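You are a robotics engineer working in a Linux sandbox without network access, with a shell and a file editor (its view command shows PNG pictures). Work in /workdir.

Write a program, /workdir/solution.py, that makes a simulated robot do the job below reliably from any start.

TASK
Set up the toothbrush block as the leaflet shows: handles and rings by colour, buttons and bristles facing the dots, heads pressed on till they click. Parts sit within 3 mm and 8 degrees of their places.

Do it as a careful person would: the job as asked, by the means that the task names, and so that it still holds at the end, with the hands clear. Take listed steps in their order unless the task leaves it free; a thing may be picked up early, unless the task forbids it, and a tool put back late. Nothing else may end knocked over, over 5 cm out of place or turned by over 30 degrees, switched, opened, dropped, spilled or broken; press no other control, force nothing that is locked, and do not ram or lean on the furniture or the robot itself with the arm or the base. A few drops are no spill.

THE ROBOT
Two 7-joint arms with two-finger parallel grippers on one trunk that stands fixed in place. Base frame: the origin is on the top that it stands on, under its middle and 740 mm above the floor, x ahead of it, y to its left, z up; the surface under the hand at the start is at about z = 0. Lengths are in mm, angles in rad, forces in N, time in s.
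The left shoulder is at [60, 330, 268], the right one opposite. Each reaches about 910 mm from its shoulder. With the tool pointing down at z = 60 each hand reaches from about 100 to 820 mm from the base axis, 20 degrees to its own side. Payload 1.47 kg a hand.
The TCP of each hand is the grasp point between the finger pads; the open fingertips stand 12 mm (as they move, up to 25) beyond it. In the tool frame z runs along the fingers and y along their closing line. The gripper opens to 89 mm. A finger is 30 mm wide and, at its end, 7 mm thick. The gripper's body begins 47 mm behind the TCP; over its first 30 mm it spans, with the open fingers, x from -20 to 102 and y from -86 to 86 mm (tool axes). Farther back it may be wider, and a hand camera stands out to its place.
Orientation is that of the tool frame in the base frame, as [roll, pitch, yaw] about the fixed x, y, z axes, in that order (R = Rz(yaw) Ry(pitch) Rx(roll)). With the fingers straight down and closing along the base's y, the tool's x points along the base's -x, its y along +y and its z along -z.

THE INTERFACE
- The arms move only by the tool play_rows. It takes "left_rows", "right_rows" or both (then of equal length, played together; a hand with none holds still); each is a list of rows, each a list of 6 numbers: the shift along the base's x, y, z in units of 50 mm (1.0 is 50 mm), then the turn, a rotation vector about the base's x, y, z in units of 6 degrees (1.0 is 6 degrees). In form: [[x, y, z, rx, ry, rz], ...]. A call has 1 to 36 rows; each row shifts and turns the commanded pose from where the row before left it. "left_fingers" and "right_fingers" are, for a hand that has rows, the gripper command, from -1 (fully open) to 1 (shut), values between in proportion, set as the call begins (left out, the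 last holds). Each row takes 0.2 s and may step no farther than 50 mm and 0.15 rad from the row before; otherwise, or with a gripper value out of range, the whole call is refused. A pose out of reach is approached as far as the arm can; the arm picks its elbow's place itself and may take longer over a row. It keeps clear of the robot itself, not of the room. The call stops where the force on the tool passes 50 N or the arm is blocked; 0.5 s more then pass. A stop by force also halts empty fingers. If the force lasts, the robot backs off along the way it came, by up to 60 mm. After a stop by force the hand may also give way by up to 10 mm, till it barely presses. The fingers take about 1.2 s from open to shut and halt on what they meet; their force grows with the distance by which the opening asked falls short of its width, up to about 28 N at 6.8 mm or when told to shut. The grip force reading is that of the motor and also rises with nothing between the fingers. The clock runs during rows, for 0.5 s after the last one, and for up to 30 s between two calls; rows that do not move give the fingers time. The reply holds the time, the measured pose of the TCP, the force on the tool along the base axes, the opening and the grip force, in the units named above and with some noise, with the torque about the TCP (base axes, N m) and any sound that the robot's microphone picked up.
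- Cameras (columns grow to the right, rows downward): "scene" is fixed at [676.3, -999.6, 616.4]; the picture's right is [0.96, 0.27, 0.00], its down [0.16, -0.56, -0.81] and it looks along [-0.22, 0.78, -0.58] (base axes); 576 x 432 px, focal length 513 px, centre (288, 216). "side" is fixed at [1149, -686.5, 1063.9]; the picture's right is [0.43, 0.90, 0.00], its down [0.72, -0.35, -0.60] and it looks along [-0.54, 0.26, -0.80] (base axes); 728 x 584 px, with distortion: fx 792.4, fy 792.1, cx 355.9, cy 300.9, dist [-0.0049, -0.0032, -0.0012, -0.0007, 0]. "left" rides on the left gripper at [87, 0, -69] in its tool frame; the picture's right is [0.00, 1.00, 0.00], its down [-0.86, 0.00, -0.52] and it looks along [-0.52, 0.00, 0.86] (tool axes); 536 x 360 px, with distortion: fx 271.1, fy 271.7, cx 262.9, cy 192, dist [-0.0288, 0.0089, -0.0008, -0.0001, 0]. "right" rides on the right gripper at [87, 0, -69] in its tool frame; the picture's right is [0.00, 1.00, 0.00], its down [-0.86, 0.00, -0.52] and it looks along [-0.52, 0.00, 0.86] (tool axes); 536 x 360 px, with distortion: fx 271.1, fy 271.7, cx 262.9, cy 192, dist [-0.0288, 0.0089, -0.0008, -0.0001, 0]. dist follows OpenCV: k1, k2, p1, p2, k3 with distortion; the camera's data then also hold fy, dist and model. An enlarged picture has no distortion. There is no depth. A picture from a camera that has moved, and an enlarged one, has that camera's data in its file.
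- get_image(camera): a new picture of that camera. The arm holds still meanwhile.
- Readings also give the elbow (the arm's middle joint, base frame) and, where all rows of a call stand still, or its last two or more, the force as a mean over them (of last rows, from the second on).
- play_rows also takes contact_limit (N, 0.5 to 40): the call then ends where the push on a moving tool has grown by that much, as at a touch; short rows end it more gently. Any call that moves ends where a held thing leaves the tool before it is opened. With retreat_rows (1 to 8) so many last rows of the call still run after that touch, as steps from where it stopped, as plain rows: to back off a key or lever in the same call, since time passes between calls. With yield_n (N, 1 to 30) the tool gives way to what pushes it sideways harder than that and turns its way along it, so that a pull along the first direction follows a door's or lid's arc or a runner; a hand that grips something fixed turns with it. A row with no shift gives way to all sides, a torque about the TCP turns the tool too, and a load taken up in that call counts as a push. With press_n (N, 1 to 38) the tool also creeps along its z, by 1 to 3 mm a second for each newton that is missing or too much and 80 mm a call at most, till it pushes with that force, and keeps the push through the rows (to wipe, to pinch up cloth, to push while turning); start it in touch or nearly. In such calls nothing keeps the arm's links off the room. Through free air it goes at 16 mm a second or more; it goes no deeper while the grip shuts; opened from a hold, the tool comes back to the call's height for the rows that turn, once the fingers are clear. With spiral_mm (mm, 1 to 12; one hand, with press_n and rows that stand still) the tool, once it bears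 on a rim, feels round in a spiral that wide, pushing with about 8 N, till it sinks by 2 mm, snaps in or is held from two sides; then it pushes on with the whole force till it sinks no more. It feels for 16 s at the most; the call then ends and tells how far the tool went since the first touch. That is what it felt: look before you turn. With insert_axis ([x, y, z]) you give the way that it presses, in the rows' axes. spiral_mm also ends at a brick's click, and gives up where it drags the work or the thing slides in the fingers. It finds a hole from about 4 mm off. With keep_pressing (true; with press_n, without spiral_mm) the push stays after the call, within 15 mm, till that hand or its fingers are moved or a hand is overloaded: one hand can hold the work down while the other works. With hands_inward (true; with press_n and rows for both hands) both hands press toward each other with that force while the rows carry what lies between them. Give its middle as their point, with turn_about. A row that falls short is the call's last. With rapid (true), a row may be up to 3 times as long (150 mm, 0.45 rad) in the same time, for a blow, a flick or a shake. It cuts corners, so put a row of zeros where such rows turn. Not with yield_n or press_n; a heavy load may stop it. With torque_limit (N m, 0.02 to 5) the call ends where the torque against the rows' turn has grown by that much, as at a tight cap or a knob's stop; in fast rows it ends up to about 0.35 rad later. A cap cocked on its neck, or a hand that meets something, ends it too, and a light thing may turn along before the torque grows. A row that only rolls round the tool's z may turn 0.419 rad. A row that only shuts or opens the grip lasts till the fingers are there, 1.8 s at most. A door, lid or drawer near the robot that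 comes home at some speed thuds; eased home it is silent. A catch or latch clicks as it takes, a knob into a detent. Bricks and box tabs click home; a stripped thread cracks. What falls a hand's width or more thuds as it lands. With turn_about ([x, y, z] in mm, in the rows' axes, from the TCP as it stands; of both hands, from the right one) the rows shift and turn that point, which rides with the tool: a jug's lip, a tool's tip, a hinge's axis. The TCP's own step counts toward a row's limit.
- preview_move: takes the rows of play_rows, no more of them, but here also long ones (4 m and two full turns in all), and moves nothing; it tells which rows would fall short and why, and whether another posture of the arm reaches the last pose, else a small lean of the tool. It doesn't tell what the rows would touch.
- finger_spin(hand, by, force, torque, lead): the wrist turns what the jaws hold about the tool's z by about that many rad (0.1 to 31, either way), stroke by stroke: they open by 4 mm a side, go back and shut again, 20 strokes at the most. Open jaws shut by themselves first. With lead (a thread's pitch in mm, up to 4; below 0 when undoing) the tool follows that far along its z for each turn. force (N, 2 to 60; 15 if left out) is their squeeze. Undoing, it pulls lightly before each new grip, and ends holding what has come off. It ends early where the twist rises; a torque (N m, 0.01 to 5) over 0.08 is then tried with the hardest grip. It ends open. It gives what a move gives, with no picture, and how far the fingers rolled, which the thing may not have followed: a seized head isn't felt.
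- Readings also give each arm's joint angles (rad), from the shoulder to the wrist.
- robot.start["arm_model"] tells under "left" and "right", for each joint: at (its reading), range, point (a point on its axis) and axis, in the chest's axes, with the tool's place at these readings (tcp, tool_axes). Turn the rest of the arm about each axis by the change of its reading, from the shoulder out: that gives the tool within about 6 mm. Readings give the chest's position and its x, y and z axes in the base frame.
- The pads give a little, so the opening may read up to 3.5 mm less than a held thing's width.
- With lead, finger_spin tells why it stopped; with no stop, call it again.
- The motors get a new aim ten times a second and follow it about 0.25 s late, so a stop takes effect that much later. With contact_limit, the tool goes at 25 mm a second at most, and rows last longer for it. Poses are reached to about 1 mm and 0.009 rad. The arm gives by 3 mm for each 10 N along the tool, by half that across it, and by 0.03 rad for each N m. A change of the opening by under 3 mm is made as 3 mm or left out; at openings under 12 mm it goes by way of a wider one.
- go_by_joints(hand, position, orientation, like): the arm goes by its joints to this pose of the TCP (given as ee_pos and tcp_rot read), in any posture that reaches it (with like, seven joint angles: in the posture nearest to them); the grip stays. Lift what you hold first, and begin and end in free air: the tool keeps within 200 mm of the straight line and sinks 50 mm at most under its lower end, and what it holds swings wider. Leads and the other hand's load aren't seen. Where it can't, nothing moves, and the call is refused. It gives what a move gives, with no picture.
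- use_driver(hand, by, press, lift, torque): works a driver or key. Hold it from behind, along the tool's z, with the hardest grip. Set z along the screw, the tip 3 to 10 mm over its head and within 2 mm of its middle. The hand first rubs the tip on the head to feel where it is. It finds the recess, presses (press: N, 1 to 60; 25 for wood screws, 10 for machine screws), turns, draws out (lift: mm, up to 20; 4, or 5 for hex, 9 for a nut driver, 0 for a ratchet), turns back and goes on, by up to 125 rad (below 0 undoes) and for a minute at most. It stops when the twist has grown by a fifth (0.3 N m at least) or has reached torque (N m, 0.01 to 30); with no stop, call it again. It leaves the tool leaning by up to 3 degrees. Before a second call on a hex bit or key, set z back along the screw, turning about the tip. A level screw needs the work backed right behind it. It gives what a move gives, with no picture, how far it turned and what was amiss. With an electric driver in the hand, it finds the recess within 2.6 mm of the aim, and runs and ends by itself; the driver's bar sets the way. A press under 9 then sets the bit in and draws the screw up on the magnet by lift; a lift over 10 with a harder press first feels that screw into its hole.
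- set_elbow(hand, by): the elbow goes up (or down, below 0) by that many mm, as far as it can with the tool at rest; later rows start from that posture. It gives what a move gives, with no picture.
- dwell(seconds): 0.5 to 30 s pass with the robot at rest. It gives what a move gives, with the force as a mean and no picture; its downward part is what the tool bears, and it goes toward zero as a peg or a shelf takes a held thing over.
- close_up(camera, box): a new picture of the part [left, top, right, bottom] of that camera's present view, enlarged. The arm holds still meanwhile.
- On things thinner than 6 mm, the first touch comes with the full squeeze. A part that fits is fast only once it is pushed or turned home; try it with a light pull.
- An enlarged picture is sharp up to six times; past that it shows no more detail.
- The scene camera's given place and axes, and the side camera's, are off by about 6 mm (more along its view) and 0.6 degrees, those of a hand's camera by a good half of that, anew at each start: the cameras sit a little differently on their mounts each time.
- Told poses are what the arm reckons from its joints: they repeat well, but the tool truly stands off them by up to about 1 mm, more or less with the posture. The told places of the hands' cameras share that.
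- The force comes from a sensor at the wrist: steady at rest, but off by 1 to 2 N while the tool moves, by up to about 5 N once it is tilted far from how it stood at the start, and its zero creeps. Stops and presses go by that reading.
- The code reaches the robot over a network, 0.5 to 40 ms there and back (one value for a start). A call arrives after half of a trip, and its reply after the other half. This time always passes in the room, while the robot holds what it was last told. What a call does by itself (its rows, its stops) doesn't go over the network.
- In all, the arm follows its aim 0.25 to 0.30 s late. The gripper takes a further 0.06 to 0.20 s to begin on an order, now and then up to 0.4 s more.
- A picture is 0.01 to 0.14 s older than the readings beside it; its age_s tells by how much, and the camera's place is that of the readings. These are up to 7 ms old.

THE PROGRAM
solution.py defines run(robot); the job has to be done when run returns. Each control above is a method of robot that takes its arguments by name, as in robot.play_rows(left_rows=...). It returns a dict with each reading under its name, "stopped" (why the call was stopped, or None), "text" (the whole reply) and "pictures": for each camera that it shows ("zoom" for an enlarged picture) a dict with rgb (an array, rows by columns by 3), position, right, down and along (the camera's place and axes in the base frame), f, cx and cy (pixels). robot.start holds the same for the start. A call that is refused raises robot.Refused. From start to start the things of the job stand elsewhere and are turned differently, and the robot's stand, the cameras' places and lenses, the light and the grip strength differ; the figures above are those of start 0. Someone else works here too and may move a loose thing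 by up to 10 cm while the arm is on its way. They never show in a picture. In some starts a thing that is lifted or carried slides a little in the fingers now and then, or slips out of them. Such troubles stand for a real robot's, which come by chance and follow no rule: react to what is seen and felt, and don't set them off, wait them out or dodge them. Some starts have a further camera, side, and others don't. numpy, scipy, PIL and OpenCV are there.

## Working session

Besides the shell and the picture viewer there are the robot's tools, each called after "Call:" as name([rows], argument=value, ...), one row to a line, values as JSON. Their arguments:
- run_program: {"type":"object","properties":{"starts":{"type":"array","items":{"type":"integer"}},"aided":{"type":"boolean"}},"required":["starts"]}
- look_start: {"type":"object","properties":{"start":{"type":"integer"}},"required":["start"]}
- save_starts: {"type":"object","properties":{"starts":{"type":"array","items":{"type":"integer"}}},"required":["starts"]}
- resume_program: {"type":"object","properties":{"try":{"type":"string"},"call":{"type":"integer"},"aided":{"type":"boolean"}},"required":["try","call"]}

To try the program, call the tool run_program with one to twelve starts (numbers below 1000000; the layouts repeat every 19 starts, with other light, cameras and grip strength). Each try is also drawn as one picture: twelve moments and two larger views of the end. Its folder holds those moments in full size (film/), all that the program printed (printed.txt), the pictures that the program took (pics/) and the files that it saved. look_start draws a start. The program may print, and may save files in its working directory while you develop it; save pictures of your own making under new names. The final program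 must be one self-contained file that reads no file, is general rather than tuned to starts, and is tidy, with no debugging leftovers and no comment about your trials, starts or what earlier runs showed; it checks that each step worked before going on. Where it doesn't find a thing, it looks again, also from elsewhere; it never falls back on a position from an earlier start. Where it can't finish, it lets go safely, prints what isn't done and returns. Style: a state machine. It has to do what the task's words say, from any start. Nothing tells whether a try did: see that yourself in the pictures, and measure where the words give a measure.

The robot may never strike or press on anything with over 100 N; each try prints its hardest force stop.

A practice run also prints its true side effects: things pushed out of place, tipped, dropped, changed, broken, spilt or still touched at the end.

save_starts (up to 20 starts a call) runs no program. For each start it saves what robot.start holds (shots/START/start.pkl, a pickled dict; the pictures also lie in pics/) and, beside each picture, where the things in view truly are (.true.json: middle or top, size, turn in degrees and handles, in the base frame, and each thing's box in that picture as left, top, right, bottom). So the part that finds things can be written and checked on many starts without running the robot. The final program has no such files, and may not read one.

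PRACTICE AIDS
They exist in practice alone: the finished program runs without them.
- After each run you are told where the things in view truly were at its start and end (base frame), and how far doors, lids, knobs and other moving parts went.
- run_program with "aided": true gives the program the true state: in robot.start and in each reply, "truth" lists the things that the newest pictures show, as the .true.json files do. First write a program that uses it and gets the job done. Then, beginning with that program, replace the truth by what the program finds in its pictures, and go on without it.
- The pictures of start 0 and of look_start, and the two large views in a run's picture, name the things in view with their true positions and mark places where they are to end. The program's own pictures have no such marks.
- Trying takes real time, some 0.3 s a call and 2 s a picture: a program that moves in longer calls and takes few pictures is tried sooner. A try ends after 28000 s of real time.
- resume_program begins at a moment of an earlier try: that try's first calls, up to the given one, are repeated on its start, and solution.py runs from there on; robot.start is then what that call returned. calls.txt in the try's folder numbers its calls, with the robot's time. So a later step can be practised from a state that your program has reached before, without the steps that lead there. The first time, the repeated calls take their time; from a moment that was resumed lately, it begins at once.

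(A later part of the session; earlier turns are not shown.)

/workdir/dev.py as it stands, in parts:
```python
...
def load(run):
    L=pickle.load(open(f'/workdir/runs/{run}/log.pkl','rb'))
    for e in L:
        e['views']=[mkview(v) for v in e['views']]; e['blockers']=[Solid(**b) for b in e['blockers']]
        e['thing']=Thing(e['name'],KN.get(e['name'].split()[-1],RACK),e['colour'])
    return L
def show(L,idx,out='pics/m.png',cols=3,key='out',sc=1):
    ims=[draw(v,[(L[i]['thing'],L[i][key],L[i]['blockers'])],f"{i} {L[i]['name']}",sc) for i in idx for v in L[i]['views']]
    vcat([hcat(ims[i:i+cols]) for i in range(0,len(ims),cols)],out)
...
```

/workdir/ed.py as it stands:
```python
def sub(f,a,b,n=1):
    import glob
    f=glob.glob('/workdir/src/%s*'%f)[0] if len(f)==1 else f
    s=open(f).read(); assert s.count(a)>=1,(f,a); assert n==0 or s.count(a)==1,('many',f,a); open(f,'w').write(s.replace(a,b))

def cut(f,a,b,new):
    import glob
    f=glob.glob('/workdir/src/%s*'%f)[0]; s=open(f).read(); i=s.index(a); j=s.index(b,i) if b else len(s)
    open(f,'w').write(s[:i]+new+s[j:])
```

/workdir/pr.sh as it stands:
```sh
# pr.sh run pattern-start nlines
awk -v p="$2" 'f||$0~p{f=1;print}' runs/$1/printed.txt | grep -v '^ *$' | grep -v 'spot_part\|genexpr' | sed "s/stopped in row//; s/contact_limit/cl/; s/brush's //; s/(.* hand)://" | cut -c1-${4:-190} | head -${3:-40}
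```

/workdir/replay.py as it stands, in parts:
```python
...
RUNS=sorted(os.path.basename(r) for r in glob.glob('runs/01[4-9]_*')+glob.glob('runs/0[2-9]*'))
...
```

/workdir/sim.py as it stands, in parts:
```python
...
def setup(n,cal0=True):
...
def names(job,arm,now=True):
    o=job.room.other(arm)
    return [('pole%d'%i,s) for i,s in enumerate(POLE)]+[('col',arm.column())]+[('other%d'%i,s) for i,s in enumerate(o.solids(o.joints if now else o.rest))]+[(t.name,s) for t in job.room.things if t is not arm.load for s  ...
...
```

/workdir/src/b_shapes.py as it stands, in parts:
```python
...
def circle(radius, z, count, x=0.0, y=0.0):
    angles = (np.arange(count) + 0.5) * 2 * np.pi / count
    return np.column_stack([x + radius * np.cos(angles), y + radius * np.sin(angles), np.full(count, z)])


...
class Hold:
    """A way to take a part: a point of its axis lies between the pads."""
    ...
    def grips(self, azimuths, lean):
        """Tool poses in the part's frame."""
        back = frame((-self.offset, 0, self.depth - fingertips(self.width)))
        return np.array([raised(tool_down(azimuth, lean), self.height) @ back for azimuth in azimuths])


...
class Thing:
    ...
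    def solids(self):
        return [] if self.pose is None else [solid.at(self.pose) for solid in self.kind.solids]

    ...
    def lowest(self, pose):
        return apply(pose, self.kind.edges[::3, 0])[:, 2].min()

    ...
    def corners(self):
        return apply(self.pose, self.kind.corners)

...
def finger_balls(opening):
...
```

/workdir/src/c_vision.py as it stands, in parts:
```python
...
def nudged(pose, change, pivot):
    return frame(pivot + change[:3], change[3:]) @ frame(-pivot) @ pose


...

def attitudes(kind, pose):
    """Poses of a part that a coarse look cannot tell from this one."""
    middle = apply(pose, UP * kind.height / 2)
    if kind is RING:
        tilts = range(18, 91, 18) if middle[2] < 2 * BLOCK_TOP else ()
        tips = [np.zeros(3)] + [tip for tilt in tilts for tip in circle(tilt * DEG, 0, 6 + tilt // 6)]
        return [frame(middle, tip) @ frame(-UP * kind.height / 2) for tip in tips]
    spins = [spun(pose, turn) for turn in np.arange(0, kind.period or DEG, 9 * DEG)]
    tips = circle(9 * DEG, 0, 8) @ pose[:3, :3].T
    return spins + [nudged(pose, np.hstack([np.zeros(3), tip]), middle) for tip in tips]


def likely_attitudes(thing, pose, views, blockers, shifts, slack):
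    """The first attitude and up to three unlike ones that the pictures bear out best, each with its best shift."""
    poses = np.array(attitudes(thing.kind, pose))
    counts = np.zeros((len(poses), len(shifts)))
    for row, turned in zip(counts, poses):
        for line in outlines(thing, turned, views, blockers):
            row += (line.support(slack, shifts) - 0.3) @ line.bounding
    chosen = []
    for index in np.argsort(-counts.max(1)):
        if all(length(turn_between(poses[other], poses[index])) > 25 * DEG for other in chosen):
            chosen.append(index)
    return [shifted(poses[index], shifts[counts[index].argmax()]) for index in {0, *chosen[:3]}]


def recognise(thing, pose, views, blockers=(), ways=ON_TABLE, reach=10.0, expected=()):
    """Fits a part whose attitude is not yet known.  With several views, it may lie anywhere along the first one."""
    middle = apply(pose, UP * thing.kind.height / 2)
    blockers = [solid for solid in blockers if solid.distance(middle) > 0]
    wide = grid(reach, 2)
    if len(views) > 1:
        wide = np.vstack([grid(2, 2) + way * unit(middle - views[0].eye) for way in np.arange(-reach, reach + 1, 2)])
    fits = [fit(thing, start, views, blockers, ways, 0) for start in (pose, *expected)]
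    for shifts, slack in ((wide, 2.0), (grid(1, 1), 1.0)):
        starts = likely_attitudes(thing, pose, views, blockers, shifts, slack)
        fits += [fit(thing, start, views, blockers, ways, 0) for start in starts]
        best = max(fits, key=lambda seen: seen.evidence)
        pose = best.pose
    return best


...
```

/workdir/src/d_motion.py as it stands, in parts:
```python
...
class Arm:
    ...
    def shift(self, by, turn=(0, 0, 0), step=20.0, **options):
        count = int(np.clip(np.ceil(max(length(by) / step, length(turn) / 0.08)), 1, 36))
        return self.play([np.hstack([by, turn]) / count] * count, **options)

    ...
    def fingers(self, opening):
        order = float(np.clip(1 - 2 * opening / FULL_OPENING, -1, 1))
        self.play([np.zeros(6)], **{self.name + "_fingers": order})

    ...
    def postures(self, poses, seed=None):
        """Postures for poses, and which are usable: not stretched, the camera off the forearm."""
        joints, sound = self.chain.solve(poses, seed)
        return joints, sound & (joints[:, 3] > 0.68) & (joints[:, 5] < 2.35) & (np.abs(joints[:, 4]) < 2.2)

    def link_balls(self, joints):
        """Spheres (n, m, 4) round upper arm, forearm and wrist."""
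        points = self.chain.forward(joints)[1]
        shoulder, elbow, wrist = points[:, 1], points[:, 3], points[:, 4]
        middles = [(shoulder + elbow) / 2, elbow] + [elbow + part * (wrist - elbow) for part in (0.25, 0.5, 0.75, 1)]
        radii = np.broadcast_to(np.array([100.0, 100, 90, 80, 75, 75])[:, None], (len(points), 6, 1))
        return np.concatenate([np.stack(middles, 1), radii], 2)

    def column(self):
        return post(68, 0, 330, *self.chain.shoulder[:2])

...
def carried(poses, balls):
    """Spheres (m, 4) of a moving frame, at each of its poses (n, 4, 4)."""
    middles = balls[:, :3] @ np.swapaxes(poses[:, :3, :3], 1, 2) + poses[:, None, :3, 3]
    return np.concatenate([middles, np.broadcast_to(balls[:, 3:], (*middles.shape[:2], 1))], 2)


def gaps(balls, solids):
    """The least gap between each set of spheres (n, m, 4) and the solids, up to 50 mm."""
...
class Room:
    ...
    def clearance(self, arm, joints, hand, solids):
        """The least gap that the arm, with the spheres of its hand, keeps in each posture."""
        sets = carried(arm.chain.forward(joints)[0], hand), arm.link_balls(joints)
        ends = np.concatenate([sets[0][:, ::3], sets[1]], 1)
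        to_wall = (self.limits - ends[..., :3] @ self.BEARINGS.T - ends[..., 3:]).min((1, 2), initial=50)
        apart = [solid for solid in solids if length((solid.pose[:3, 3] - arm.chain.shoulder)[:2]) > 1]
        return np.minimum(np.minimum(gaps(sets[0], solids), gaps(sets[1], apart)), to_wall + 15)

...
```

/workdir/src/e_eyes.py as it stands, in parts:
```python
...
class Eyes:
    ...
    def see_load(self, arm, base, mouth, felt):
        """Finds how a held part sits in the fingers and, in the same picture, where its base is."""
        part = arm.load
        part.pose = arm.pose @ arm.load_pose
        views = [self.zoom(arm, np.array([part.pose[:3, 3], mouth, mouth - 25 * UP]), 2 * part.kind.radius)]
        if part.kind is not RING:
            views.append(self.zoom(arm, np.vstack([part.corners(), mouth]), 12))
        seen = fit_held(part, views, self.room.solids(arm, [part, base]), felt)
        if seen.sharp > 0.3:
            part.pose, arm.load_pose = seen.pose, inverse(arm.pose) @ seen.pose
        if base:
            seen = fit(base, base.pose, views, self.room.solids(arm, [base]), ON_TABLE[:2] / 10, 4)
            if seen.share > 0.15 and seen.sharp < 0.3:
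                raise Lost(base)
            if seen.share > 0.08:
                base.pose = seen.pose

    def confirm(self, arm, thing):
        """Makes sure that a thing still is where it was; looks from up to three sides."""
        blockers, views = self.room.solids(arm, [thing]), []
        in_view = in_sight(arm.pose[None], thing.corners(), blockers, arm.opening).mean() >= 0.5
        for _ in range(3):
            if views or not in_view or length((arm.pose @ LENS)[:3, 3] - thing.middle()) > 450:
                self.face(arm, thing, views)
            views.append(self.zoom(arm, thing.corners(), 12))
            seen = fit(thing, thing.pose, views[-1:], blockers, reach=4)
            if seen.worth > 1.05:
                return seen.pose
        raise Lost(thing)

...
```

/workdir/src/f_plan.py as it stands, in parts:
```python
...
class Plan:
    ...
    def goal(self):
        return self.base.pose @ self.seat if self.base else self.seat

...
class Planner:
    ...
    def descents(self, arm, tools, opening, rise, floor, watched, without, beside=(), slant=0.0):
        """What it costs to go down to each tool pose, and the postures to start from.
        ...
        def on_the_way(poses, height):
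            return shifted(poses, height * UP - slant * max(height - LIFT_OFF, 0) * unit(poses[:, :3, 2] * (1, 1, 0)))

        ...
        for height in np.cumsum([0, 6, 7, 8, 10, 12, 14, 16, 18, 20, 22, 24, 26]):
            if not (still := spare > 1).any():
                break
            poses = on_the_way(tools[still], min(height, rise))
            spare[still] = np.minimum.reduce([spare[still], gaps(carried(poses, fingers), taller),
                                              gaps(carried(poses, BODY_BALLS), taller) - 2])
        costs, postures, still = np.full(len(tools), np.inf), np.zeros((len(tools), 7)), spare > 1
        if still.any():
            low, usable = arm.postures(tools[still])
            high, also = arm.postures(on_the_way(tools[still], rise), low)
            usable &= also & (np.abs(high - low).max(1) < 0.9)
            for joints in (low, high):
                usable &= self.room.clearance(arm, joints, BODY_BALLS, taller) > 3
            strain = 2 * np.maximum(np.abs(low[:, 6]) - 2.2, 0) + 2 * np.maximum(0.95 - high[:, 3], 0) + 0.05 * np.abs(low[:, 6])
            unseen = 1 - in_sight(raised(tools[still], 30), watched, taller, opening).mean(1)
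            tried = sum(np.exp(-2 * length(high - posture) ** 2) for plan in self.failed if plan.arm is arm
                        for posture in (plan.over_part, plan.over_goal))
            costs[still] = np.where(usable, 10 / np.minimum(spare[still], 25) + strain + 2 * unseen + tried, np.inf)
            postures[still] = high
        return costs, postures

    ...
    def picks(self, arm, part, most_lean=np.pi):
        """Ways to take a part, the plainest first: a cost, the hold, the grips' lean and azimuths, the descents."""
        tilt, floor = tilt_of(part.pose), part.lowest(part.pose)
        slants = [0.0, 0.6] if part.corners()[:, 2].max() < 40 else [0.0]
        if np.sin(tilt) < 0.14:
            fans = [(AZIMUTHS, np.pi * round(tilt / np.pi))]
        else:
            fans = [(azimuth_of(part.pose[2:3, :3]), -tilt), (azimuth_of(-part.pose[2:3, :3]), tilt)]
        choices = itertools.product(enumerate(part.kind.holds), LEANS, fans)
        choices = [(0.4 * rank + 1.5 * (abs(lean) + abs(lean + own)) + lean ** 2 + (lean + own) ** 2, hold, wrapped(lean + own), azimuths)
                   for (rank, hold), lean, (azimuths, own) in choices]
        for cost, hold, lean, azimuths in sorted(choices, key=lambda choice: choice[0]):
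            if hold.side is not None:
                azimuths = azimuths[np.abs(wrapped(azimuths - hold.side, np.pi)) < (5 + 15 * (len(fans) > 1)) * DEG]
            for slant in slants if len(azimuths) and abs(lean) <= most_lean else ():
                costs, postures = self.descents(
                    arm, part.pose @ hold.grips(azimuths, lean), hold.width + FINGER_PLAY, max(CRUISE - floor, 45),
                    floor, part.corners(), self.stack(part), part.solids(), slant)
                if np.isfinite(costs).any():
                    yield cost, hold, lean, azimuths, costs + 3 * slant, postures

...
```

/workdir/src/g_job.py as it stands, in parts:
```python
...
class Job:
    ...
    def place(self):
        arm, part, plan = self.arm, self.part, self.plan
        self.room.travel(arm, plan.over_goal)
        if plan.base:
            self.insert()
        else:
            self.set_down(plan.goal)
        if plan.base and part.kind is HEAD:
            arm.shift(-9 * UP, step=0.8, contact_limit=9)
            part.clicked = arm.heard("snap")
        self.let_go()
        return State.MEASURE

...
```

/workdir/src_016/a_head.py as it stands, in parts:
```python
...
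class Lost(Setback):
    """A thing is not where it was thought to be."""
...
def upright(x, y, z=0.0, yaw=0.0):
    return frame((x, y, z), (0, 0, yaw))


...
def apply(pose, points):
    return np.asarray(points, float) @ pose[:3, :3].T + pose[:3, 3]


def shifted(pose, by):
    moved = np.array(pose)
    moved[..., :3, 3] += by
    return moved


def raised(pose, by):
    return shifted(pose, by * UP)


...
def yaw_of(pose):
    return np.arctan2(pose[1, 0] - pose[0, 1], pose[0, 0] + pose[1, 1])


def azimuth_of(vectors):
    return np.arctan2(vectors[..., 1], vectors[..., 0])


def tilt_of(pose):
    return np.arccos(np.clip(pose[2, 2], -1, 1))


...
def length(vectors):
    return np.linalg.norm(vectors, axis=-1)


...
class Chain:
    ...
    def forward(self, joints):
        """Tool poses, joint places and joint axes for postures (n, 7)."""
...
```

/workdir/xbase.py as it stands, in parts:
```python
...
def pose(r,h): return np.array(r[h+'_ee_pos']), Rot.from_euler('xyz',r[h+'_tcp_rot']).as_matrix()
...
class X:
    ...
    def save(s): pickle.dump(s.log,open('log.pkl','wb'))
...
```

Call:
resume_program(try="017_start15", call=307, aided=true)

```text
start 15: the program ran to its end; ended at 585 s after 34 calls; force stops 0; side effects: ts head1 is still touched; picture: runs/018_start15/film.png
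truly, at the start (base frame, mm): toothbrush block middle [412.0, 294.0, 15.0], turned 125.0 degrees; teal toothbrush handle middle [430.0, 418.0, 79.0], turned -101.0 degrees; teal marker ring middle [88.0, 25.0, 13.0], turned -137.0 degrees; brush cover middle [208.0, 302.0, 18.0], turned -57.0 degrees; pink toothbrush handle middle [440.0, 489.0, 79.0], turned -163.0 degrees; pink marker ring middle [27.0, 109.0, 3.0], turned 75.0 degrees; brush cover middle [149.0, -57.0, 18.0], turned 103.0 degrees; rinsing beaker middle [189.0, -122.0, 43.0], turned 38.0 degrees; mint toothpaste tube middle [611.0, 323.0, 65.0], turned 116.0 degrees; brush head middle [180.0, 96.0, 44.0], turned -165.0 degrees; brush head middle [144.0, 60.0, 44.0], turned -100.0 degrees; leaflet middle [574.0, 18.0, 133.0], turned -122.0 degrees
truly, at the end (base frame, mm): toothbrush block middle [412.0, 294.0, 15.0], turned 125.0 degrees; teal toothbrush handle middle [469.0, 214.0, 86.0], turned 125.0 degrees; teal marker ring middle [469.0, 213.0, 142.0], turned -172.0 degrees; brush cover middle [208.0, 302.0, 18.0], turned -57.0 degrees; pink toothbrush handle middle [432.0, 265.0, 87.0], turned 126.0 degrees; pink marker ring middle [432.0, 265.0, 143.0], turned 101.0 degrees; brush cover middle [149.0, -57.0, 18.0], turned 103.0 degrees; rinsing beaker middle [189.0, -122.0, 43.0], turned 38.0 degrees; mint toothpaste tube middle [611.0, 323.0, 65.0], turned 116.0 degrees; brush head middle [433.0, 265.0, 187.0], turned 126.0 degrees; brush head middle [470.0, 214.0, 179.0], turned 122.0 degrees; leaflet middle [574.0, 18.0, 133.0], turned -122.0 degrees
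-1 [431.7, 264.0, 186.9] [-0.4, 0.3, 1.8] 14.9  [([432.0, 265.0, 86.0], 0), ([433.0, 266.0, 194.0], 0)]
-1 [432.4, 263.6, 186.5] [-0.8, 0.2, 3.4] 14.9  [([433.0, 265.0, 86.0], 0), ([433.0, 265.0, 193.0], 0)]
-1 [432.3, 264.1, 186.2] [-0.8, 0.1, 4.4] 14.9  [([433.0, 265.0, 86.0], 0), ([433.0, 266.0, 193.0], 0)]
-1 [432.4, 263.3, 186.1] [-1.0, 0.5, 5.2] 14.9  [([433.0, 264.0, 86.0], 0), ([433.0, 265.0, 193.0], 0)]
-1 [432.5, 263.7, 185.9] [-1.3, 0.0, 6.6] 14.9  [([433.0, 265.0, 86.0], 0), ([434.0, 265.0, 193.0], 0)]
-1 [432.4, 263.5, 185.6] [-0.9, 0.2, 8.0] 14.9  [([433.0, 265.0, 86.0], 0), ([434.0, 265.0, 192.0], 0)]
-1 [432.6, 263.4, 185.2] [-1.1, 0.6, 9.5] 14.9  [([433.0, 264.0, 86.0], 0), ([434.0, 265.0, 192.0], 0)]
-1 [433.0, 263.2, 185.1] [-1.4, 0.8, 10.1] 14.9  [([433.0, 264.0, 86.0], 0), ([434.0, 265.0, 192.0], 0)]
-1 [432.4, 263.5, 180.2] [-0.4, 0.3, 4.4] 14.9  [([433.0, 265.0, 86.0], 0), ([433.0, 265.0, 187.0], 0)]
-1 [432.5, 264.0, 180.0] [-0.5, 0.0, 5.4] 14.9  [([433.0, 265.0, 86.0], 0), ([433.0, 266.0, 187.0], 0)]
-1 [432.6, 263.0, 179.3] [-1.0, 0.4, 6.4] 14.9  [([433.0, 264.0, 86.0], 0), ([434.0, 265.0, 186.0], 0)]
-1 [433.0, 263.2, 179.2] [-1.3, 0.6, 8.8] 14.9  [([433.0, 264.0, 86.0], 0), ([434.0, 265.0, 186.0], 0)]
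1 [432.7, 263.1, 179.2] [-1.0, 0.7, 7.0] 14.9  [([433.0, 264.0, 86.0], 0), ([434.0, 265.0, 186.0], 0)]
1 [431.9, 263.5, 179.2] [-0.2, 0.2, 3.6] 14.9  [([433.0, 265.0, 86.0], 0), ([433.0, 265.0, 186.0], 0)]
1 [431.9, 263.5, 179.2] [-0.1, 0.0, 3.8] 14.9  [([433.0, 265.0, 86.0], 0), ([433.0, 265.0, 186.0], 0)]
1 [432.1, 263.5, 179.2] [-0.4, 0.4, 2.3] 14.9  [([433.0, 265.0, 86.0], 0), ([433.0, 265.0, 186.0], 0)]
1 [431.8, 263.6, 179.7] [-0.6, 0.3, -1.4] 14.9  [([432.0, 265.0, 87.0], 0), ([433.0, 265.0, 187.0], 0)]
```

```bash
cd /workdir && cat > solution.py <<'E'
import numpy as np
def run(robot):
    h='left'
    def go(dz,n=1,**k):
        r=robot.play_rows(**{h+'_rows':[[0,0,dz/50/n,0,0,0]]*n},**k)
        t=robot.get_image(camera=h).get('truth',[])
        print(dz,r[h+'_ee_pos'],r[h+'_wrist_force'],r[h+'_grip_width'],r.get('heard',''),(r['stopped'] or '')[:70],[(x['centre'],x['tilt'],x['yaw']) for x in t if x['name'].endswith(('head','handle')) and abs(x['centre'][0]-432)<15])
    go(-42,35,contact_limit=18)
    go(0,left_fingers=1-2*24/89)
    go(25,7); go(60,3)
E
```

```text
(no output)
```

Call:
resume_program(try="017_start15", call=307, aided=true)

```text
start 15: the program ran to its end; ended at 571 s after 8 calls; force stops 0; side effects: none; picture: runs/019_start15/film.png
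truly, at the start (base frame, mm): toothbrush block middle [412.0, 294.0, 15.0], turned 125.0 degrees; teal toothbrush handle middle [430.0, 418.0, 79.0], turned -101.0 degrees; teal marker ring middle [88.0, 25.0, 13.0], turned -137.0 degrees; brush cover middle [208.0, 302.0, 18.0], turned -57.0 degrees; pink toothbrush handle middle [440.0, 489.0, 79.0], turned -163.0 degrees; pink marker ring middle [27.0, 109.0, 3.0], turned 75.0 degrees; brush cover middle [149.0, -57.0, 18.0], turned 103.0 degrees; rinsing beaker middle [189.0, -122.0, 43.0], turned 38.0 degrees; mint toothpaste tube middle [611.0, 323.0, 65.0], turned 116.0 degrees; brush head middle [180.0, 96.0, 44.0], turned -165.0 degrees; brush head middle [144.0, 60.0, 44.0], turned -100.0 degrees; leaflet middle [574.0, 18.0, 133.0], turned -122.0 degrees
truly, at the end (base frame, mm): toothbrush block middle [412.0, 294.0, 15.0], turned 125.0 degrees; teal toothbrush handle middle [469.0, 214.0, 86.0], turned 125.0 degrees; teal marker ring middle [469.0, 213.0, 142.0], turned -172.0 degrees; brush cover middle [208.0, 302.0, 18.0], turned -57.0 degrees; pink toothbrush handle middle [433.0, 264.0, 86.0], turned 127.0 degrees; pink marker ring middle [432.0, 265.0, 142.0], turned 101.0 degrees; brush cover middle [149.0, -57.0, 18.0], turned 103.0 degrees; rinsing beaker middle [189.0, -122.0, 43.0], turned 38.0 degrees; mint toothpaste tube middle [611.0, 323.0, 65.0], turned 116.0 degrees; brush head middle [433.0, 265.0, 185.0], turned 126.0 degrees; brush head middle [470.0, 214.0, 179.0], turned 122.0 degrees; leaflet middle [574.0, 18.0, 133.0], turned -122.0 degrees
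-42 [434.6, 262.8, 178.4] [-1.2, 0.6, 0.4] 14.9  stopped in row 18 (left hand): the force on the tool changed by as muc [([434.0, 264.0, 86.0], 1, 127.0), ([436.0, 265.0, 185.0], 0, 126.0)]
0 [434.6, 262.7, 178.2] [-0.5, 0.2, -0.6] 23.5   [([433.0, 264.0, 86.0], 0, 127.0), ([433.0, 265.0, 185.0], 1, 126.0)]
25 [434.7, 263.0, 203.9] [-0.6, 0.6, -0.8] 23.5   [([433.0, 264.0, 86.0], 0, 127.0), ([433.0, 265.0, 185.0], 1, 126.0)]
60 [434.6, 262.7, 263.7] [-0.4, 0.5, -0.6] 23.5   [([433.0, 264.0, 86.0], 0, 127.0), ([433.0, 265.0, 185.0], 1, 126.0)]
```

```bash
cd /workdir && sh pr.sh 017_start7 "^MAKE_PLAN pink ring" 8 170; sh pr.sh 017_start14 "^PRESS teal" 16 150 | tail -9; cat > t24.py <<'E'
from replay import *
L=load('017_start14'); show(L,[148],cols=2)
E
python3 t24.py
```

```text
MAKE_PLAN pink ring #153 471s
  plan left 14.9 (4.3, 20, 1.7, -6, None) lean 9 [ 2.4 -1.   0.   3.  -0.8  1.3  1.9] [ 0.5 -0.9  0.   2.8 -0.1  1.   0.6] RELAY [305. 205.   3.]
PICK pink ring #153 477s
  [77] #158 touch_up pink ring 1 p0.99 s0.89 sh1.00 d -0.3 0.2 0.0 err -0.3 -0.1 1.0 y-0.0 t54.2/55
  [78] #160 touch_up pink ring 1 p0.99 s0.94 sh1.00 d -0.1 0.1 0.0 err -0.4 -0.1 1.0 y-0.0 t54.2/55
PICK: the left hand did not get to its goal (None)
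RECOVER pink ring #162 489s
REVIEW pink ring #166 493s
    #260 g {'press_n': 27} [423.1, -127.0, 166.0] F [-0.2, -0.4, 26.4] w 31.7  {'heard': 'snap'}
MEASURE teal head #265 665s
  [120] #267 measure teal head 1 p0.78 s0.64 sh0.94 d -9.6 -8.1 0.7 err -4.1 -4.1 -0.2 y-0.5 t11.7/0
  [121] #269 measure teal head 2 p0.74 s0.63 sh1.00 d 10.5 3.2 0.9 err 0.4 -2.5 1.2 y-0.8 t4.6/0
  [122] #271 measure teal handle 1 p0.98 s0.94 sh0.50 d 0.2 -1.4 0.0 err 0.2 -0.1 -0.0 y-0.5 t0.5/0
  [123] #273 measure teal handle 2 p0.92 s0.79 sh0.62 d -0.4 1.0 -0.2 err 0.1 0.3 -0.2 y-1.0 t0.1/0
  [124] #275 measure teal handle 3 p0.92 s0.76 sh0.64 d 0.1 0.2 -0.0 err 0.4 0.4 -0.2 y-0.4 t0.1/0
  seat [0.7 5.6 1.6] y-0.4 State.MEASURE
MEASURE teal head #275 687s
```

View /workdir/pics/m.png

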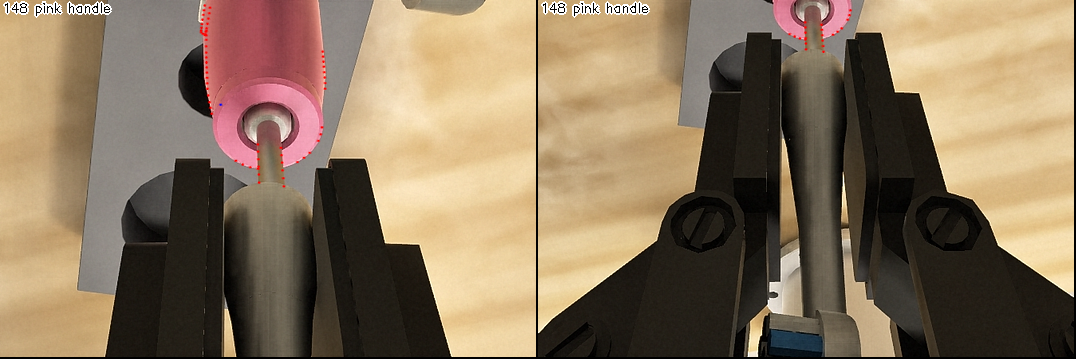

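```bash
cd /workdir && python3 - <<'E'
from ed import *
sub('g','arm.shift(-9 * UP, step=0.8, contact_limit=9)','arm.shift(-42 * UP, step=1.2, contact_limit=18)')
sub('c','def attitudes(kind, pose):','def attitudes(kind, pose, leaning):')
sub('c','tips = circle(9 * DEG, 0, 8) @ pose[:3, :3].T','tips = circle(9 * DEG, 0, 8) @ pose[:3, :3].T if leaning else ()')
sub('c','attitudes(thing.kind, pose))','attitudes(thing.kind, pose, leaning=len(views) > 1))')
sub('c','fits = [fit(thing, start, views, blockers, ways, 0) for start in (pose, *expected)]','fits = [fit(thing, start, views, blockers, ways, 4) for start in (pose, *expected)]')
cut('e','        if base:\n            seen = fit(base','    def confirm','''        if base:
            rings = [thing for thing in self.room.things if thing.kind is RING and thing.base is base and thing.done]
            top = rings[0] if rings else base
            seen = fit(top, top.pose, views, self.room.solids(arm, [top, base]), ON_TABLE[:2] / 10, 4)
            if seen.share > 0.15 and seen.sharp < 0.3:
                raise Lost(top)
            if seen.share > 0.08:
                top.pose, base.pose = seen.pose, shifted(base.pose, (seen.pose - base.pose)[:3, 3] * (1, 1, 0))

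''')
E
cat > t25.py <<'E'
from replay import *
for run in RUNS:
    if not run.startswith('017'): continue
    o=[]
    for i,e in enumerate(load(run)):
        if e['by']=='see_load' and e['thing'].kind is HANDLE and any(b.half[:2]==(10,10) and length(b.pose[:3,3]-apply(e['pose'],UP*135))<5 for b in e['blockers']):
            r=Thing('ring',RING,e['colour']); P=upright(*e['pose'][:2,3],139)
            s=fit(r,P,e['views'],[b for b in e['blockers'] if b.half[:2]!=(10,10)],ON_TABLE[:2]/10,4)
            o.append('%s s%.2f'%((s.pose[:2,3]-e['truth']['centre'][:2]).round(1),s.sharp))
    print(run,*o)
E
python3 t25.py
cat src/[a-y]_*.py > solution.py; cat >> solution.py <<'E'
def run(robot):
    arm=Arm(robot,'left'); print(arm.pose[:3,3],arm.joints,180-tilt_of(arm.pose)/DEG)
    n=30; dz=-(arm.pose[2,3]-38)/50/n
    print(robot.preview_move(left_rows=[[0,0,dz,0,0,0]]*n)['text'][:600])
    r=robot.play_rows(left_rows=[[0,0,dz,0,0,0]]*n,contact_limit=5); print(r['text'][:700])
E
```

```text
017_start1 [ 0.8 -0.6] s0.73 [ 0.8 -0.4] s0.74 [-0.1 -0.7] s0.54 [-0.3 -0.3] s0.62 [ 0.4 -0.3] s0.54 [ 0.5 -0.5] s0.54
017_start14 [-0.1  0.6] s0.78 [0.1 0.7] s0.73 [ 0.5 -0.1] s0.50 [1.3 0.3] s0.63 [1.7 0.2] s0.63 [1.3 0.2] s0.65
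017_start15 [-0.1 -0.4] s0.71 [ 0.1 -0.3] s0.74 [-0.5  0.2] s0.54 [-0.9  0.4] s0.64
017_start3 [ 0.5 -1.2] s0.74 [ 0.6 -1. ] s0.78 [0.6 1.1] s0.71 [0.3 1.1] s0.78
017_start7
017_start9 [0.7 0.9] s0.74 [0.8 1. ] s0.71 [1.1 0.6] s0.71 [1.1 0.5] s0.71
```

Call:
resume_program(try="017_start7", call=161)

```text
start 7: the program ran to its end; ended at 334 s after 2 calls; force stops 0; side effects: none; picture: runs/020_start7/film.png
truly, at the start (base frame, mm): toothbrush block middle [306.0, 354.0, 15.0], turned 163.0 degrees; teal toothbrush handle middle [458.0, 477.0, 79.0], turned -99.0 degrees; teal marker ring middle [110.0, 61.0, 13.0], turned -131.0 degrees; brush cover middle [20.0, 189.0, 18.0], turned -1.0 degrees; pink toothbrush handle middle [500.0, 430.0, 79.0], turned -141.0 degrees; pink marker ring middle [42.0, 69.0, 9.0], turned -9.0 degrees; brush cover middle [314.0, -2.0, 18.0], turned 70.0 degrees; rinsing beaker middle [166.0, 241.0, 43.0], turned 147.0 degrees; mint toothpaste tube middle [360.0, 531.0, 65.0], turned 128.0 degrees; brush head middle [180.0, 167.0, 44.0], turned -165.0 degrees; brush head middle [144.0, 131.0, 44.0], turned -100.0 degrees; leaflet middle [594.0, 185.0, 133.0], turned -144.0 degrees
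truly, at the end (base frame, mm): toothbrush block middle [306.0, 354.0, 15.0], turned 163.0 degrees; teal toothbrush handle middle [400.0, 325.0, 86.0], turned 167.0 degrees; teal marker ring middle [400.0, 326.0, 142.0], turned -155.0 degrees; brush cover middle [20.0, 189.0, 18.0], turned -1.0 degrees; pink toothbrush handle middle [340.0, 344.0, 86.0], turned 162.0 degrees; pink marker ring middle [42.0, 69.0, 9.0], turned -9.0 degrees; brush cover middle [314.0, -2.0, 18.0], turned 70.0 degrees; rinsing beaker middle [166.0, 241.0, 43.0], turned 147.0 degrees; mint toothpaste tube middle [360.0, 531.0, 65.0], turned 128.0 degrees; brush head middle [180.0, 167.0, 44.0], turned -165.0 degrees; brush head middle [144.0, 131.0, 44.0], turned -100.0 degrees
[32.  78.8 58.8] [ 2.004 -0.356  0.176  3.082 -1.307  0.735  2.536] 44.920261934972274
every row is in reach
clock: 333.8
left_ee_pos: [31.7, 78.6, 57.4]
left_tcp_rot: [-3.136, -0.784, -0.798]
left_wrist_force: [-0.3, 0.2, 0.2]
left_moment: [0.0, -0.01, 0.01]
left_grip_width: 28.3
left_grip_force: 0.0
left_joint angles: [2.0, -0.342, 0.178, 3.079, -1.318, 0.735, 2.548]
left_elbow: [72.1, 379.1, 560.9]
right_ee_pos: [286.0, -285.7, 540.1]
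right_tcp_rot: [3.14, 0.0, 0.192]
right_wrist_force: [-0.1, 0.1, -0.5]
right_moment: [-0.03, -0.01, 0.0]
right_grip_width: 88.7
right_grip_force: 0.1
right_joint angles: [0.188, -0.531, 0.002, 1.573, 0.0, 2.098, -0.002]
right_elbow: [-41.0, -349.1, 546.9]
left joints allow a turn about the tool's z of: [2.967, -0.524]
chest position: [-0.1, 0.0, 268.0]
chest axes:
```

```bash
cd /workdir && sh pr.sh 014_start7 "^MAKE_PLAN pink ring" 7 170; grep -A1 "MAKE_PLAN pink ring" runs/017_start7/printed.txt | grep plan | cut -c1-100 | head -12; cat > t26.py <<'E'
from sim import *
job=setup(7,False); arm=job.arms[0]; print(arm.chain.low.round(2),arm.chain.high.round(2))
j=np.array([[2.0,-0.342,0.178,3.079,-1.318,0.735,2.548]]); T,P,_=arm.chain.forward(j); print(P[0].round())
for n,s in names(job,arm)[:6]:
    print(n,gaps(carried(T,BODY_BALLS),[s]).round(),gaps(carried(T,finger_balls(28.3)),[s]).round(),gaps(arm.link_balls(j)[:,3:],[s]).round())
E
python3 t26.py; ls runs/020_start7/film | tail -3
```

```text
MAKE_PLAN pink ring #166 295s
  plan left 8.2 (3, 20, 1.7, 0, None) lean 36 [ 2.2 -1.   0.   2.9 -0.7  1.2  1.7] [ 0.3 -0.4  0.   2.5  0.1  1.3  0.5] RELAY [305. 205.   3.]
PICK pink ring #166 314s
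  [53] #172 touch_up pink ring 1 p0.81 s0.53 sh1.00 d -0.2 0.4 0.0 err -1.3 1.5 2.4 y-0.0 t71.0/55
  [54] #174 touch_up pink ring 1 p0.78 s0.68 sh1.00 d 0.8 0.8 0.0 err -0.5 2.3 2.4 y-0.0 t71.0/55
    #183 pick  [31.4, 80.8, 29.8] F [-1.6, 1.4, 1.4] w 18.8  
PLACE pink ring #185 339s
  plan left 14.9 (4.3, 20, 1.7, -6, None) lean 9 [ 2.4 -1.   0.   3.  -0.8  1.3  1.9] [ 0.5 -0.9  0.
  plan left 16.3 (4.3, 20, 1.7, 10, None) lean 10 [ 2.3 -1.   0.   3.  -0.8  1.3 -1.3] [ 0.6 -0.6  0
  plan left 16.5 (4.3, 20, 1.7, -6, None) lean 10 [ 2.4 -1.   0.   3.  -0.8  1.3  1.9] [ 0.6 -0.7  0
  plan left 16.9 (4.3, 20, 1.7, 10, None) lean 10 [ 2.3 -1.   0.   3.  -0.8  1.3 -1.3] [ 0.6 -0.7  0
  plan left 17.8 (4.3, 20, 1.7, -6, None) lean 10 [ 2.4 -1.   0.   3.  -0.8  1.3  1.9] [ 0.4 -0.8  0
  plan left 17.4 (4.3, 20, 1.7, 10, None) lean 10 [ 2.3 -1.   0.   3.  -0.8  1.3 -1.3] [ 0.4 -0.8  0
  plan left 18.7 (4.3, 20, 1.7, -6, None) lean 10 [ 2.9 -0.8  0.   2.9 -0.7  1.6  2.3] [ 0.4 -0.6  0
  plan left 18.9 (4.3, 20, 1.7, 10, None) lean 10 [ 2.9 -0.8  0.   2.9 -0.7  1.6 -0.9] [ 0.4 -0.6  0
  plan left 19.1 (4.3, 20, 1.7, 10, None) lean 10 [ 2.3 -1.   0.   3.  -0.8  1.3 -1.3] [ 0.4 -0.5  0
  plan left 20.2 (4.3, 20, 1.7, -6, None) lean 10 [ 2.4 -1.   0.   3.  -0.8  1.3  1.9] [ 0.6 -0.7  0
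  plan left 20.8 (4.3, 20, 1.7, -6, None) lean 10 [ 2.9 -0.8  0.   2.9 -0.7  1.6  2.3] [ 0.4 -0.8  0
  plan left 21.4 (4.3, 20, 1.7, 10, None) lean 10 [ 2.9 -0.8  0.   2.9 -0.7  1.6 -0.9] [ 0.4 -0.8  0
[-3.05 -2.02 -3.05 -0.05 -3.05 -1.66 -3.05] [3.05 2.06 3.05 3.16 3.05 3.11 3.05]
[[ 60. 330. 268.]
 [ 60. 330. 268.]
 [101. 419. 544.]
 [ 72. 379. 561.]
 [-29. 200. 277.]
 [-29. 200. 277.]
 [-42. 154. 163.]]
pole0 [50.] [9.] [50.]
pole1 [29.] [8.] [50.]
pole2 [32.] [24.] [50.]
pole3 [50.] [50.] [50.]
pole4 [40.] [39.] [50.]
col [50.] [50.] [-33.]
09_257s.png
10_287s.png
11_334s.png
```

```bash
cd /workdir && cat > t26.py <<'E'
from sim import *
L=load('017_start7'); P=[e['out'] for e in L if e['name']=='pink ring' and e['by']=='measure' and len(e['views'])==2]
print([ (apply(p,UP*3).round(1).tolist(),round(tilt_of(p)/DEG),round(azimuth_of(p[:3,2])/DEG)) for p in P[:4]]); np.save('ring7.npy',P[0])
job=setup(7,False); part=job.parts[3]
for p in job.parts[:3]: p.pose=p.goal()
print('rack',job.rack.pose[:2,3],yaw_of(job.rack.pose)/DEG)
tilt=tilt_of(part.pose); fans=[(azimuth_of(part.pose[2:3,:3]),-tilt),(azimuth_of(-part.pose[2:3,:3]),tilt)]
for az,own in fans:
  for lean in np.array([0,12,24,30,35,40,45,55])*DEG*-np.sign(own):
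    o=[]
    for h in RING.holds[1:6]:
        T=part.pose@h.grips(az,lean+own); F=carried(T,finger_balls(29)); B=carried(T,BODY_BALLS)
        o.append('%.0f/%.0f/%.0f/%.0f'%((F[...,2]-F[...,3]).min(),gaps(F,job.rack.solids())[0],gaps(F,POLE)[0],gaps(B,POLE)[0]))
    for arm in job.arms:
        j,ok=arm.postures(np.array([raised(T[0],z) for z in(0,30,60,170)])); o.append(str(j[:,3].round(2))+str(ok*1))
    print(round(lean/DEG),*o)
E
python3 t26.py
```

```text
[([42.0, 68.7, 10.0], 54, 135), ([42.2, 68.4, 9.4], 55, 135), ([42.1, 68.6, 9.7], 55, 136), ([42.0, 68.7, 9.4], 55, 135)]
rack [180.25881905 166.03407417] -135.05388737216012
0 9/-1/-16/-13 9/0/-11/-5 9/-1/-20/-19 9/-1/-13/-8 9/-1/-18/-16 [2.97 2.96 2.93 2.72][1 1 1 1] [2.52 2.51 2.49 2.34][1 1 1 1]
12 6/-0/-13/-0 5/1/-8/1 9/-0/-14/-6 5/1/-11/1 8/0/-12/-4 [3.06 3.06 3.04 2.83][1 0 1 1] [2.36 2.35 2.33 2.18][1 1 1 1]
24 3/1/-5/2 -0/1/5/4 8/1/-12/3 2/2/1/3 6/2/-9/4 [3.05 3.11 3.11 2.92][1 0 0 1] [2.17 2.16 2.14 2.  ][1 1 1 1]
30 2/1/1/4 -2/2/6/9 8/2/-6/5 -0/2/4/7 6/2/-3/5 [3.05 3.11 3.13 2.96][1 0 0 1] [2.07 2.06 2.05 1.91][1 1 1 1]
35 1/2/2/7 -4/2/6/14 7/2/-1/7 -2/3/5/11 5/2/1/7 [3.05 3.1  3.13 2.98][1 0 0 1] [1.98 1.98 1.96 1.84][1 1 1 1]
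40 0/2/3/12 -6/2/7/19 7/2/1/9 -3/3/5/16 5/3/2/10 [3.04 3.1  3.13 3.  ][1 0 0 1] [1.89 1.89 1.88 1.77][1 1 1 1]
45 -1/2/4/17 -7/2/7/24 7/3/1/13 -4/3/6/21 4/3/2/15 [3.03 3.08 3.11 3.02][1 0 0 1] [1.8  1.8  1.79 1.69][1 1 1 1]
55 -3/2/5/27 -10/3/8/33 6/3/3/23 -7/3/7/31 3/3/4/25 [2.98 3.03 3.07 3.04][0 1 0 1] [1.61 1.62 1.62 1.54][1 1 1 1]
0 9/-1/-16/-7 9/-1/-20/-13 9/0/-11/1 9/-1/-18/-10 9/-1/-13/-2 [3.   2.98 2.95 2.74][1 1 1 1] [2.49 2.48 2.46 2.32][1 1 1 1]
-12 6/-0/-13/0 9/-0/-14/-1 5/1/-8/1 8/0/-12/1 5/1/-11/1 [3.08 3.09 3.06 2.85][0 0 0 1] [2.32 2.31 2.29 2.15][1 1 1 1]
-24 3/1/-5/3 8/1/-12/3 -0/1/5/8 6/2/-9/3 2/2/1/6 [3.06 3.12 3.13 2.94][0 0 0 1] [2.13 2.12 2.11 1.97][1 1 1 1]
-30 2/1/1/7 8/2/-6/5 -2/2/6/14 6/2/-3/6 -0/2/4/11 [3.05 3.11 3.14 2.97][1 0 0 1] [2.03 2.03 2.01 1.89][1 1 1 1]
-35 1/2/2/12 7/2/-1/8 -4/2/6/19 5/2/1/9 -2/3/5/16 [3.05 3.11 3.13 3.  ][1 0 0 1] [1.94 1.94 1.93 1.81][1 1 1 1]
-40 0/2/3/17 7/2/1/12 -6/2/7/24 5/3/2/14 -3/3/5/22 [3.04 3.09 3.13 3.01][1 0 0 1] [1.86 1.86 1.85 1.74][1 1 1 1]
-45 -1/2/4/22 7/3/1/17 -7/2/7/29 4/3/2/19 -4/3/6/26 [3.02 3.07 3.11 3.03][1 0 0 1] [1.76 1.77 1.76 1.67][1 1 1 1]
-55 -3/2/5/31 6/3/3/27 -10/3/8/35 3/3/4/29 -7/3/7/34 [2.96 3.02 3.06 3.04][1 1 0 1] [1.57 1.58 1.59 1.52][1 1 1 1]
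```

```bash
cd /workdir && python3 - <<'E'
from ed import *
cut('f','            low, usable = arm.postures(tools[still])','            strain =','''            low, usable = arm.postures(tools[still])
            high = low
            for height in np.linspace(0, rise, 5):
                high, also = arm.postures(on_the_way(tools[still], height), high)
                usable &= also & (np.abs(high - low).max(1) < 0.9) & (self.room.clearance(arm, high, BODY_BALLS, taller) > 3)
''')
sub('f','''            fans = [(azimuth_of(part.pose[2:3, :3]), -tilt), (azimuth_of(-part.pose[2:3, :3]), tilt)]''',
'''            fans = [(azimuth_of(side * part.pose[2, :3]) + ROLLS, -side * tilt) for side in (1, -1)]''')
sub('f','(5 + 15 * (len(fans) > 1)) * DEG]','5.01 * DEG]')
sub('f','LEANS = ','ROLLS = np.arange(-40, 41, 10) * DEG\nLEANS = ')
sub('f','+ strain + 2 * unseen + tried, np.inf)','+ strain + 2 * unseen + tried + 4 * np.abs(tools[still, 2, 1]), np.inf)')
E
cat > t26.py <<'E'
from sim import *
job=setup(7,False); part=job.parts[3]; P=part.pose; rng=np.random.default_rng(0)
for p in job.parts[:3]: p.pose=p.goal()
for k in range(8):
  part.pose=nudged(raised(P,-.5),rng.normal(0,1,6)*np.repeat([.4,.02],3),P[:3,3]); t=time.time()
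  o=sorted((round(c+cs.min(),1),arm.name[0],h.offset,round(l/DEG),int(cs.argmin())-4) for arm in job.arms for c,h,l,az,cs,ps in job.planner.picks(arm,part))
  print(len(o),*[' '.join(map(str,x))+';' for x in o[:5]],round(time.time()-t))
E
python3 t26.py
```

```text
3 11.6 r 12 -67 3; 14.0 r 12 -67 3; 14.7 r -12 67 3; 4
3 10.8 r 12 -68 3; 11.2 r -12 68 3; 12.1 r 12 -68 3; 4
3 10.7 r 12 -67 3; 11.4 r -12 67 3; 11.5 r 12 -67 3; 4
1 11.3 r 12 -66 3; 4
3 11.4 r 12 -67 3; 11.6 r -12 67 3; 12.3 r 12 -67 3; 4
3 11.3 r 12 -66 3; 15.2 r 12 -66 3; 15.8 r -12 66 3; 4
5 10.0 l -10 1 0; 11.0 r 12 -66 3; 11.8 l -10 1 0; 12.5 l -12 1 0; 14.3 l -12 1 0; 4
1 11.4 r 12 -65 3; 5
```

```bash
cd /workdir && cat > t27.py <<'E'
from sim import *
job=setup(7,False); part=job.parts[3]; arm=job.arms[0]
tilt=tilt_of(part.pose); T=part.pose@RING.holds[3].grips(azimuth_of(part.pose[2:3,:3]),45*DEG-tilt)
Ts=np.array([raised(T[0],z) for z in(0,30,60,100,170)]); j=arm.postures(Ts)[0]
for sg in (1,-1):
  k=j.copy()
  for a in np.arange(0,1.6,.3):
    k[:,2]=sg*a; k,ok=arm.postures(Ts,k); print('%.1f'%(sg*a),k[:,3].round(2),ok*1,k[2].round(1),job.room.clearance(arm,k,BODY_BALLS,POLE).min().round(),gaps(arm.link_balls(k)[:,4:],[arm.column()]).min().round())
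E
python3 t27.py
```

```text
0.0 [3.03 3.08 3.12 3.11 3.01] [1 0 0 0 1] [ 2.2 -0.6  0.   3.1 -1.2  0.9  2.3] 13.0 -40.0
0.3 [3.04 3.09 3.13 3.14 3.05] [1 0 0 0 1] [ 1.9 -0.6  0.3  3.1 -1.   0.7  2.2] 13.0 -44.0
0.6 [3.04 3.11 3.16 3.17 3.07] [1 0 0 0 0] [ 1.7 -0.7  0.6  3.2 -0.8  0.6  2.1] 13.0 -54.0
0.9 [3.04 3.14 3.2  3.18 3.07] [1 0 0 0 0] [ 1.6 -0.8  0.9  3.2 -0.4  0.5  1.8] 13.0 -64.0
1.2 [3.06 3.19 3.2  3.17 3.02] [0 0 0 0 1] [ 1.5 -0.9  1.2  3.2  0.1  0.5  1.5] 13.0 -55.0
1.5 [3.15 3.19 3.17 3.12 2.97] [0 0 0 0 0] [ 1.4 -1.1  1.5  3.2  0.7  0.5  1.2] 13.0 -44.0
-0.0 [3.03 3.08 3.12 3.11 3.01] [1 0 0 0 1] [ 2.2 -0.6  0.   3.1 -1.2  0.9  2.3] 13.0 -40.0
-0.3 [3.03 3.08 3.1  3.09 2.98] [1 0 0 0 1] [ 2.5 -0.6 -0.3  3.1 -1.3  1.   2.4] 13.0 -37.0
-0.6 [3.03 3.07 3.09 3.07 2.95] [1 0 0 0 0] [ 2.8 -0.7 -0.6  3.1 -1.4  1.2  2.4] 13.0 -36.0
-0.9 [3.03 3.07 3.08 3.05 2.91] [0 0 0 0 0] [ 3.1 -0.9 -0.9  3.1 -1.5  1.5  2.5] 13.0 -35.0
-1.2 [3.03 3.07 3.08 3.11 3.04] [0 0 0 0 0] [-2.9 -1.3 -1.2  3.1 -1.7  2.   2.5] -24.0 -23.0
-1.5 [3.06 3.11 3.15 3.18 2.97] [1 0 0 0 0] [-2.8 -2.  -1.5  3.1 -2.2  2.7  2.2] 13.0 -38.0
```

```bash
cd /workdir && cat > t27.py <<'E'
from sim import *
job=setup(7,False); part=job.parts[3]; part.pose=raised(part.pose,-.7); print(part.lowest(part.pose))
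for p in job.parts[:3]: p.pose=p.goal()
R=[]; az=azimuth_of(part.pose[2,:3])+np.arange(-180,180,10)*DEG
for lean in np.arange(-100,101,10)*DEG:
  for h in [Hold(z,20,1.7,o) for z in (3,4.3) for o in (0,6,-6,10,-10)]:
    T=part.pose@h.grips(az,lean); F=carried(T,finger_balls(29)); B=carried(T,BODY_BALLS)
    g=np.array([(F[...,2]-F[...,3]).min(1),gaps(F,job.rack.solids()),gaps(F,POLE),gaps(B,POLE+job.heads[1].solids())])
    for i in np.flatnonzero(g.min(0)>1):
      for arm in job.arms:
        Ts=np.array([raised(T[i],z) for z in(0,30,60,100)]); j,ok=arm.postures(Ts)
        if ok.all() and (c:=job.room.clearance(arm,j[:1],BODY_BALLS,POLE).min())>3:
            cs=[job.planner.descents(arm,T[i:i+1],29,180,0,part.corners(),[part],part.solids(),s)[0][0] for s in(0,.6)]
            R.append((round(g[:,i].min(),1),arm.name[0],round(lean/DEG),i*10-180,h.height,h.offset,g[:,i].round(1).tolist(),round(180-tilt_of(T[i])/DEG),round(azimuth_of(-T[i,:3,2])/DEG),round(j[:,3].max(),2),np.round(cs,1).tolist()))
for a in 'lr':
  r=[x for x in sorted(R,reverse=True) if x[1]==a]; print(len(r))
  for x in r[:9]: print(*x)
E
python3 t27.py
```

```text
-0.1601647734230145
15
3.7 l -20 -180 4.3 10 [4.7, 3.7, 6.3, 39.1] 74 135 2.98 [inf, inf]
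3.5 l -30 -180 4.3 10 [4.3, 3.5, 8.1, 43.8] 84 135 2.9 [inf, inf]
3.1 l -10 -180 4.3 10 [5.2, 3.1, 4.5, 35.5] 64 135 3.05 [inf, inf]
2.7 l -10 -170 4.3 10 [2.7, 3.5, 6.5, 32.5] 64 137 3.03 [inf, inf]
2.5 l -30 -180 3 10 [3.5, 2.5, 7.6, 42.9] 84 135 2.9 [inf, inf]
2.4 l -20 -180 3 10 [3.9, 2.4, 5.8, 38.0] 74 135 2.98 [inf, inf]
2.2 l -20 -170 4.3 10 [2.2, 4.2, 7.2, 36.4] 74 138 2.94 [inf, inf]
2.1 l -20 170 4.3 10 [2.2, 2.1, 5.3, 42.8] 74 131 3.03 [inf, inf]
1.9 l -10 -170 3 10 [1.9, 2.3, 6.1, 31.5] 64 137 3.03 [inf, inf]
4
1.3 r 50 -160 4.3 -10 [2.6, 2.6, 1.3, 15.5] 16 65 2.22 [inf, inf]
1.3 r -50 20 4.3 10 [2.6, 2.6, 1.3, 13.6] 16 65 2.22 [inf, inf]
1.1 r 50 -150 4.3 -10 [1.1, 4.4, 9.2, 25.7] 24 64 2.09 [inf, inf]
1.1 r -50 30 4.3 10 [1.1, 4.4, 9.2, 22.6] 24 64 2.09 [inf, inf]
```

```bash
cd /workdir && cat src/[a-y]_*.py > solution.py; cat >> solution.py <<'E'
def run(robot):
    arm=Arm(robot,'left')
    def say(t): print(t,arm.pose[:3,3],arm.joints,round(180-tilt_of(arm.pose)/DEG),arm.reply['left_wrist_force'],arm.reply['text'].split('chest axes')[1][70:330].replace('\n','|'))
    arm.shift(-20*UP,step=2,contact_limit=5); say('down')
    arm.fingers(10); arm.shift(-10*UP,step=2,contact_limit=5); say('shut down')
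    arm.shift(np.array([2,5,0]),step=2,contact_limit=5); say('aside')
    arm.shift(-10*UP,step=2,contact_limit=5); say('down')
    arm.shift(np.zeros(3),arm.pose[:3,1]*-10*DEG,contact_limit=5); say('lean')
    arm.shift(-8*UP,step=2,contact_limit=5); say('down')
E
```

```text
(no output)
```

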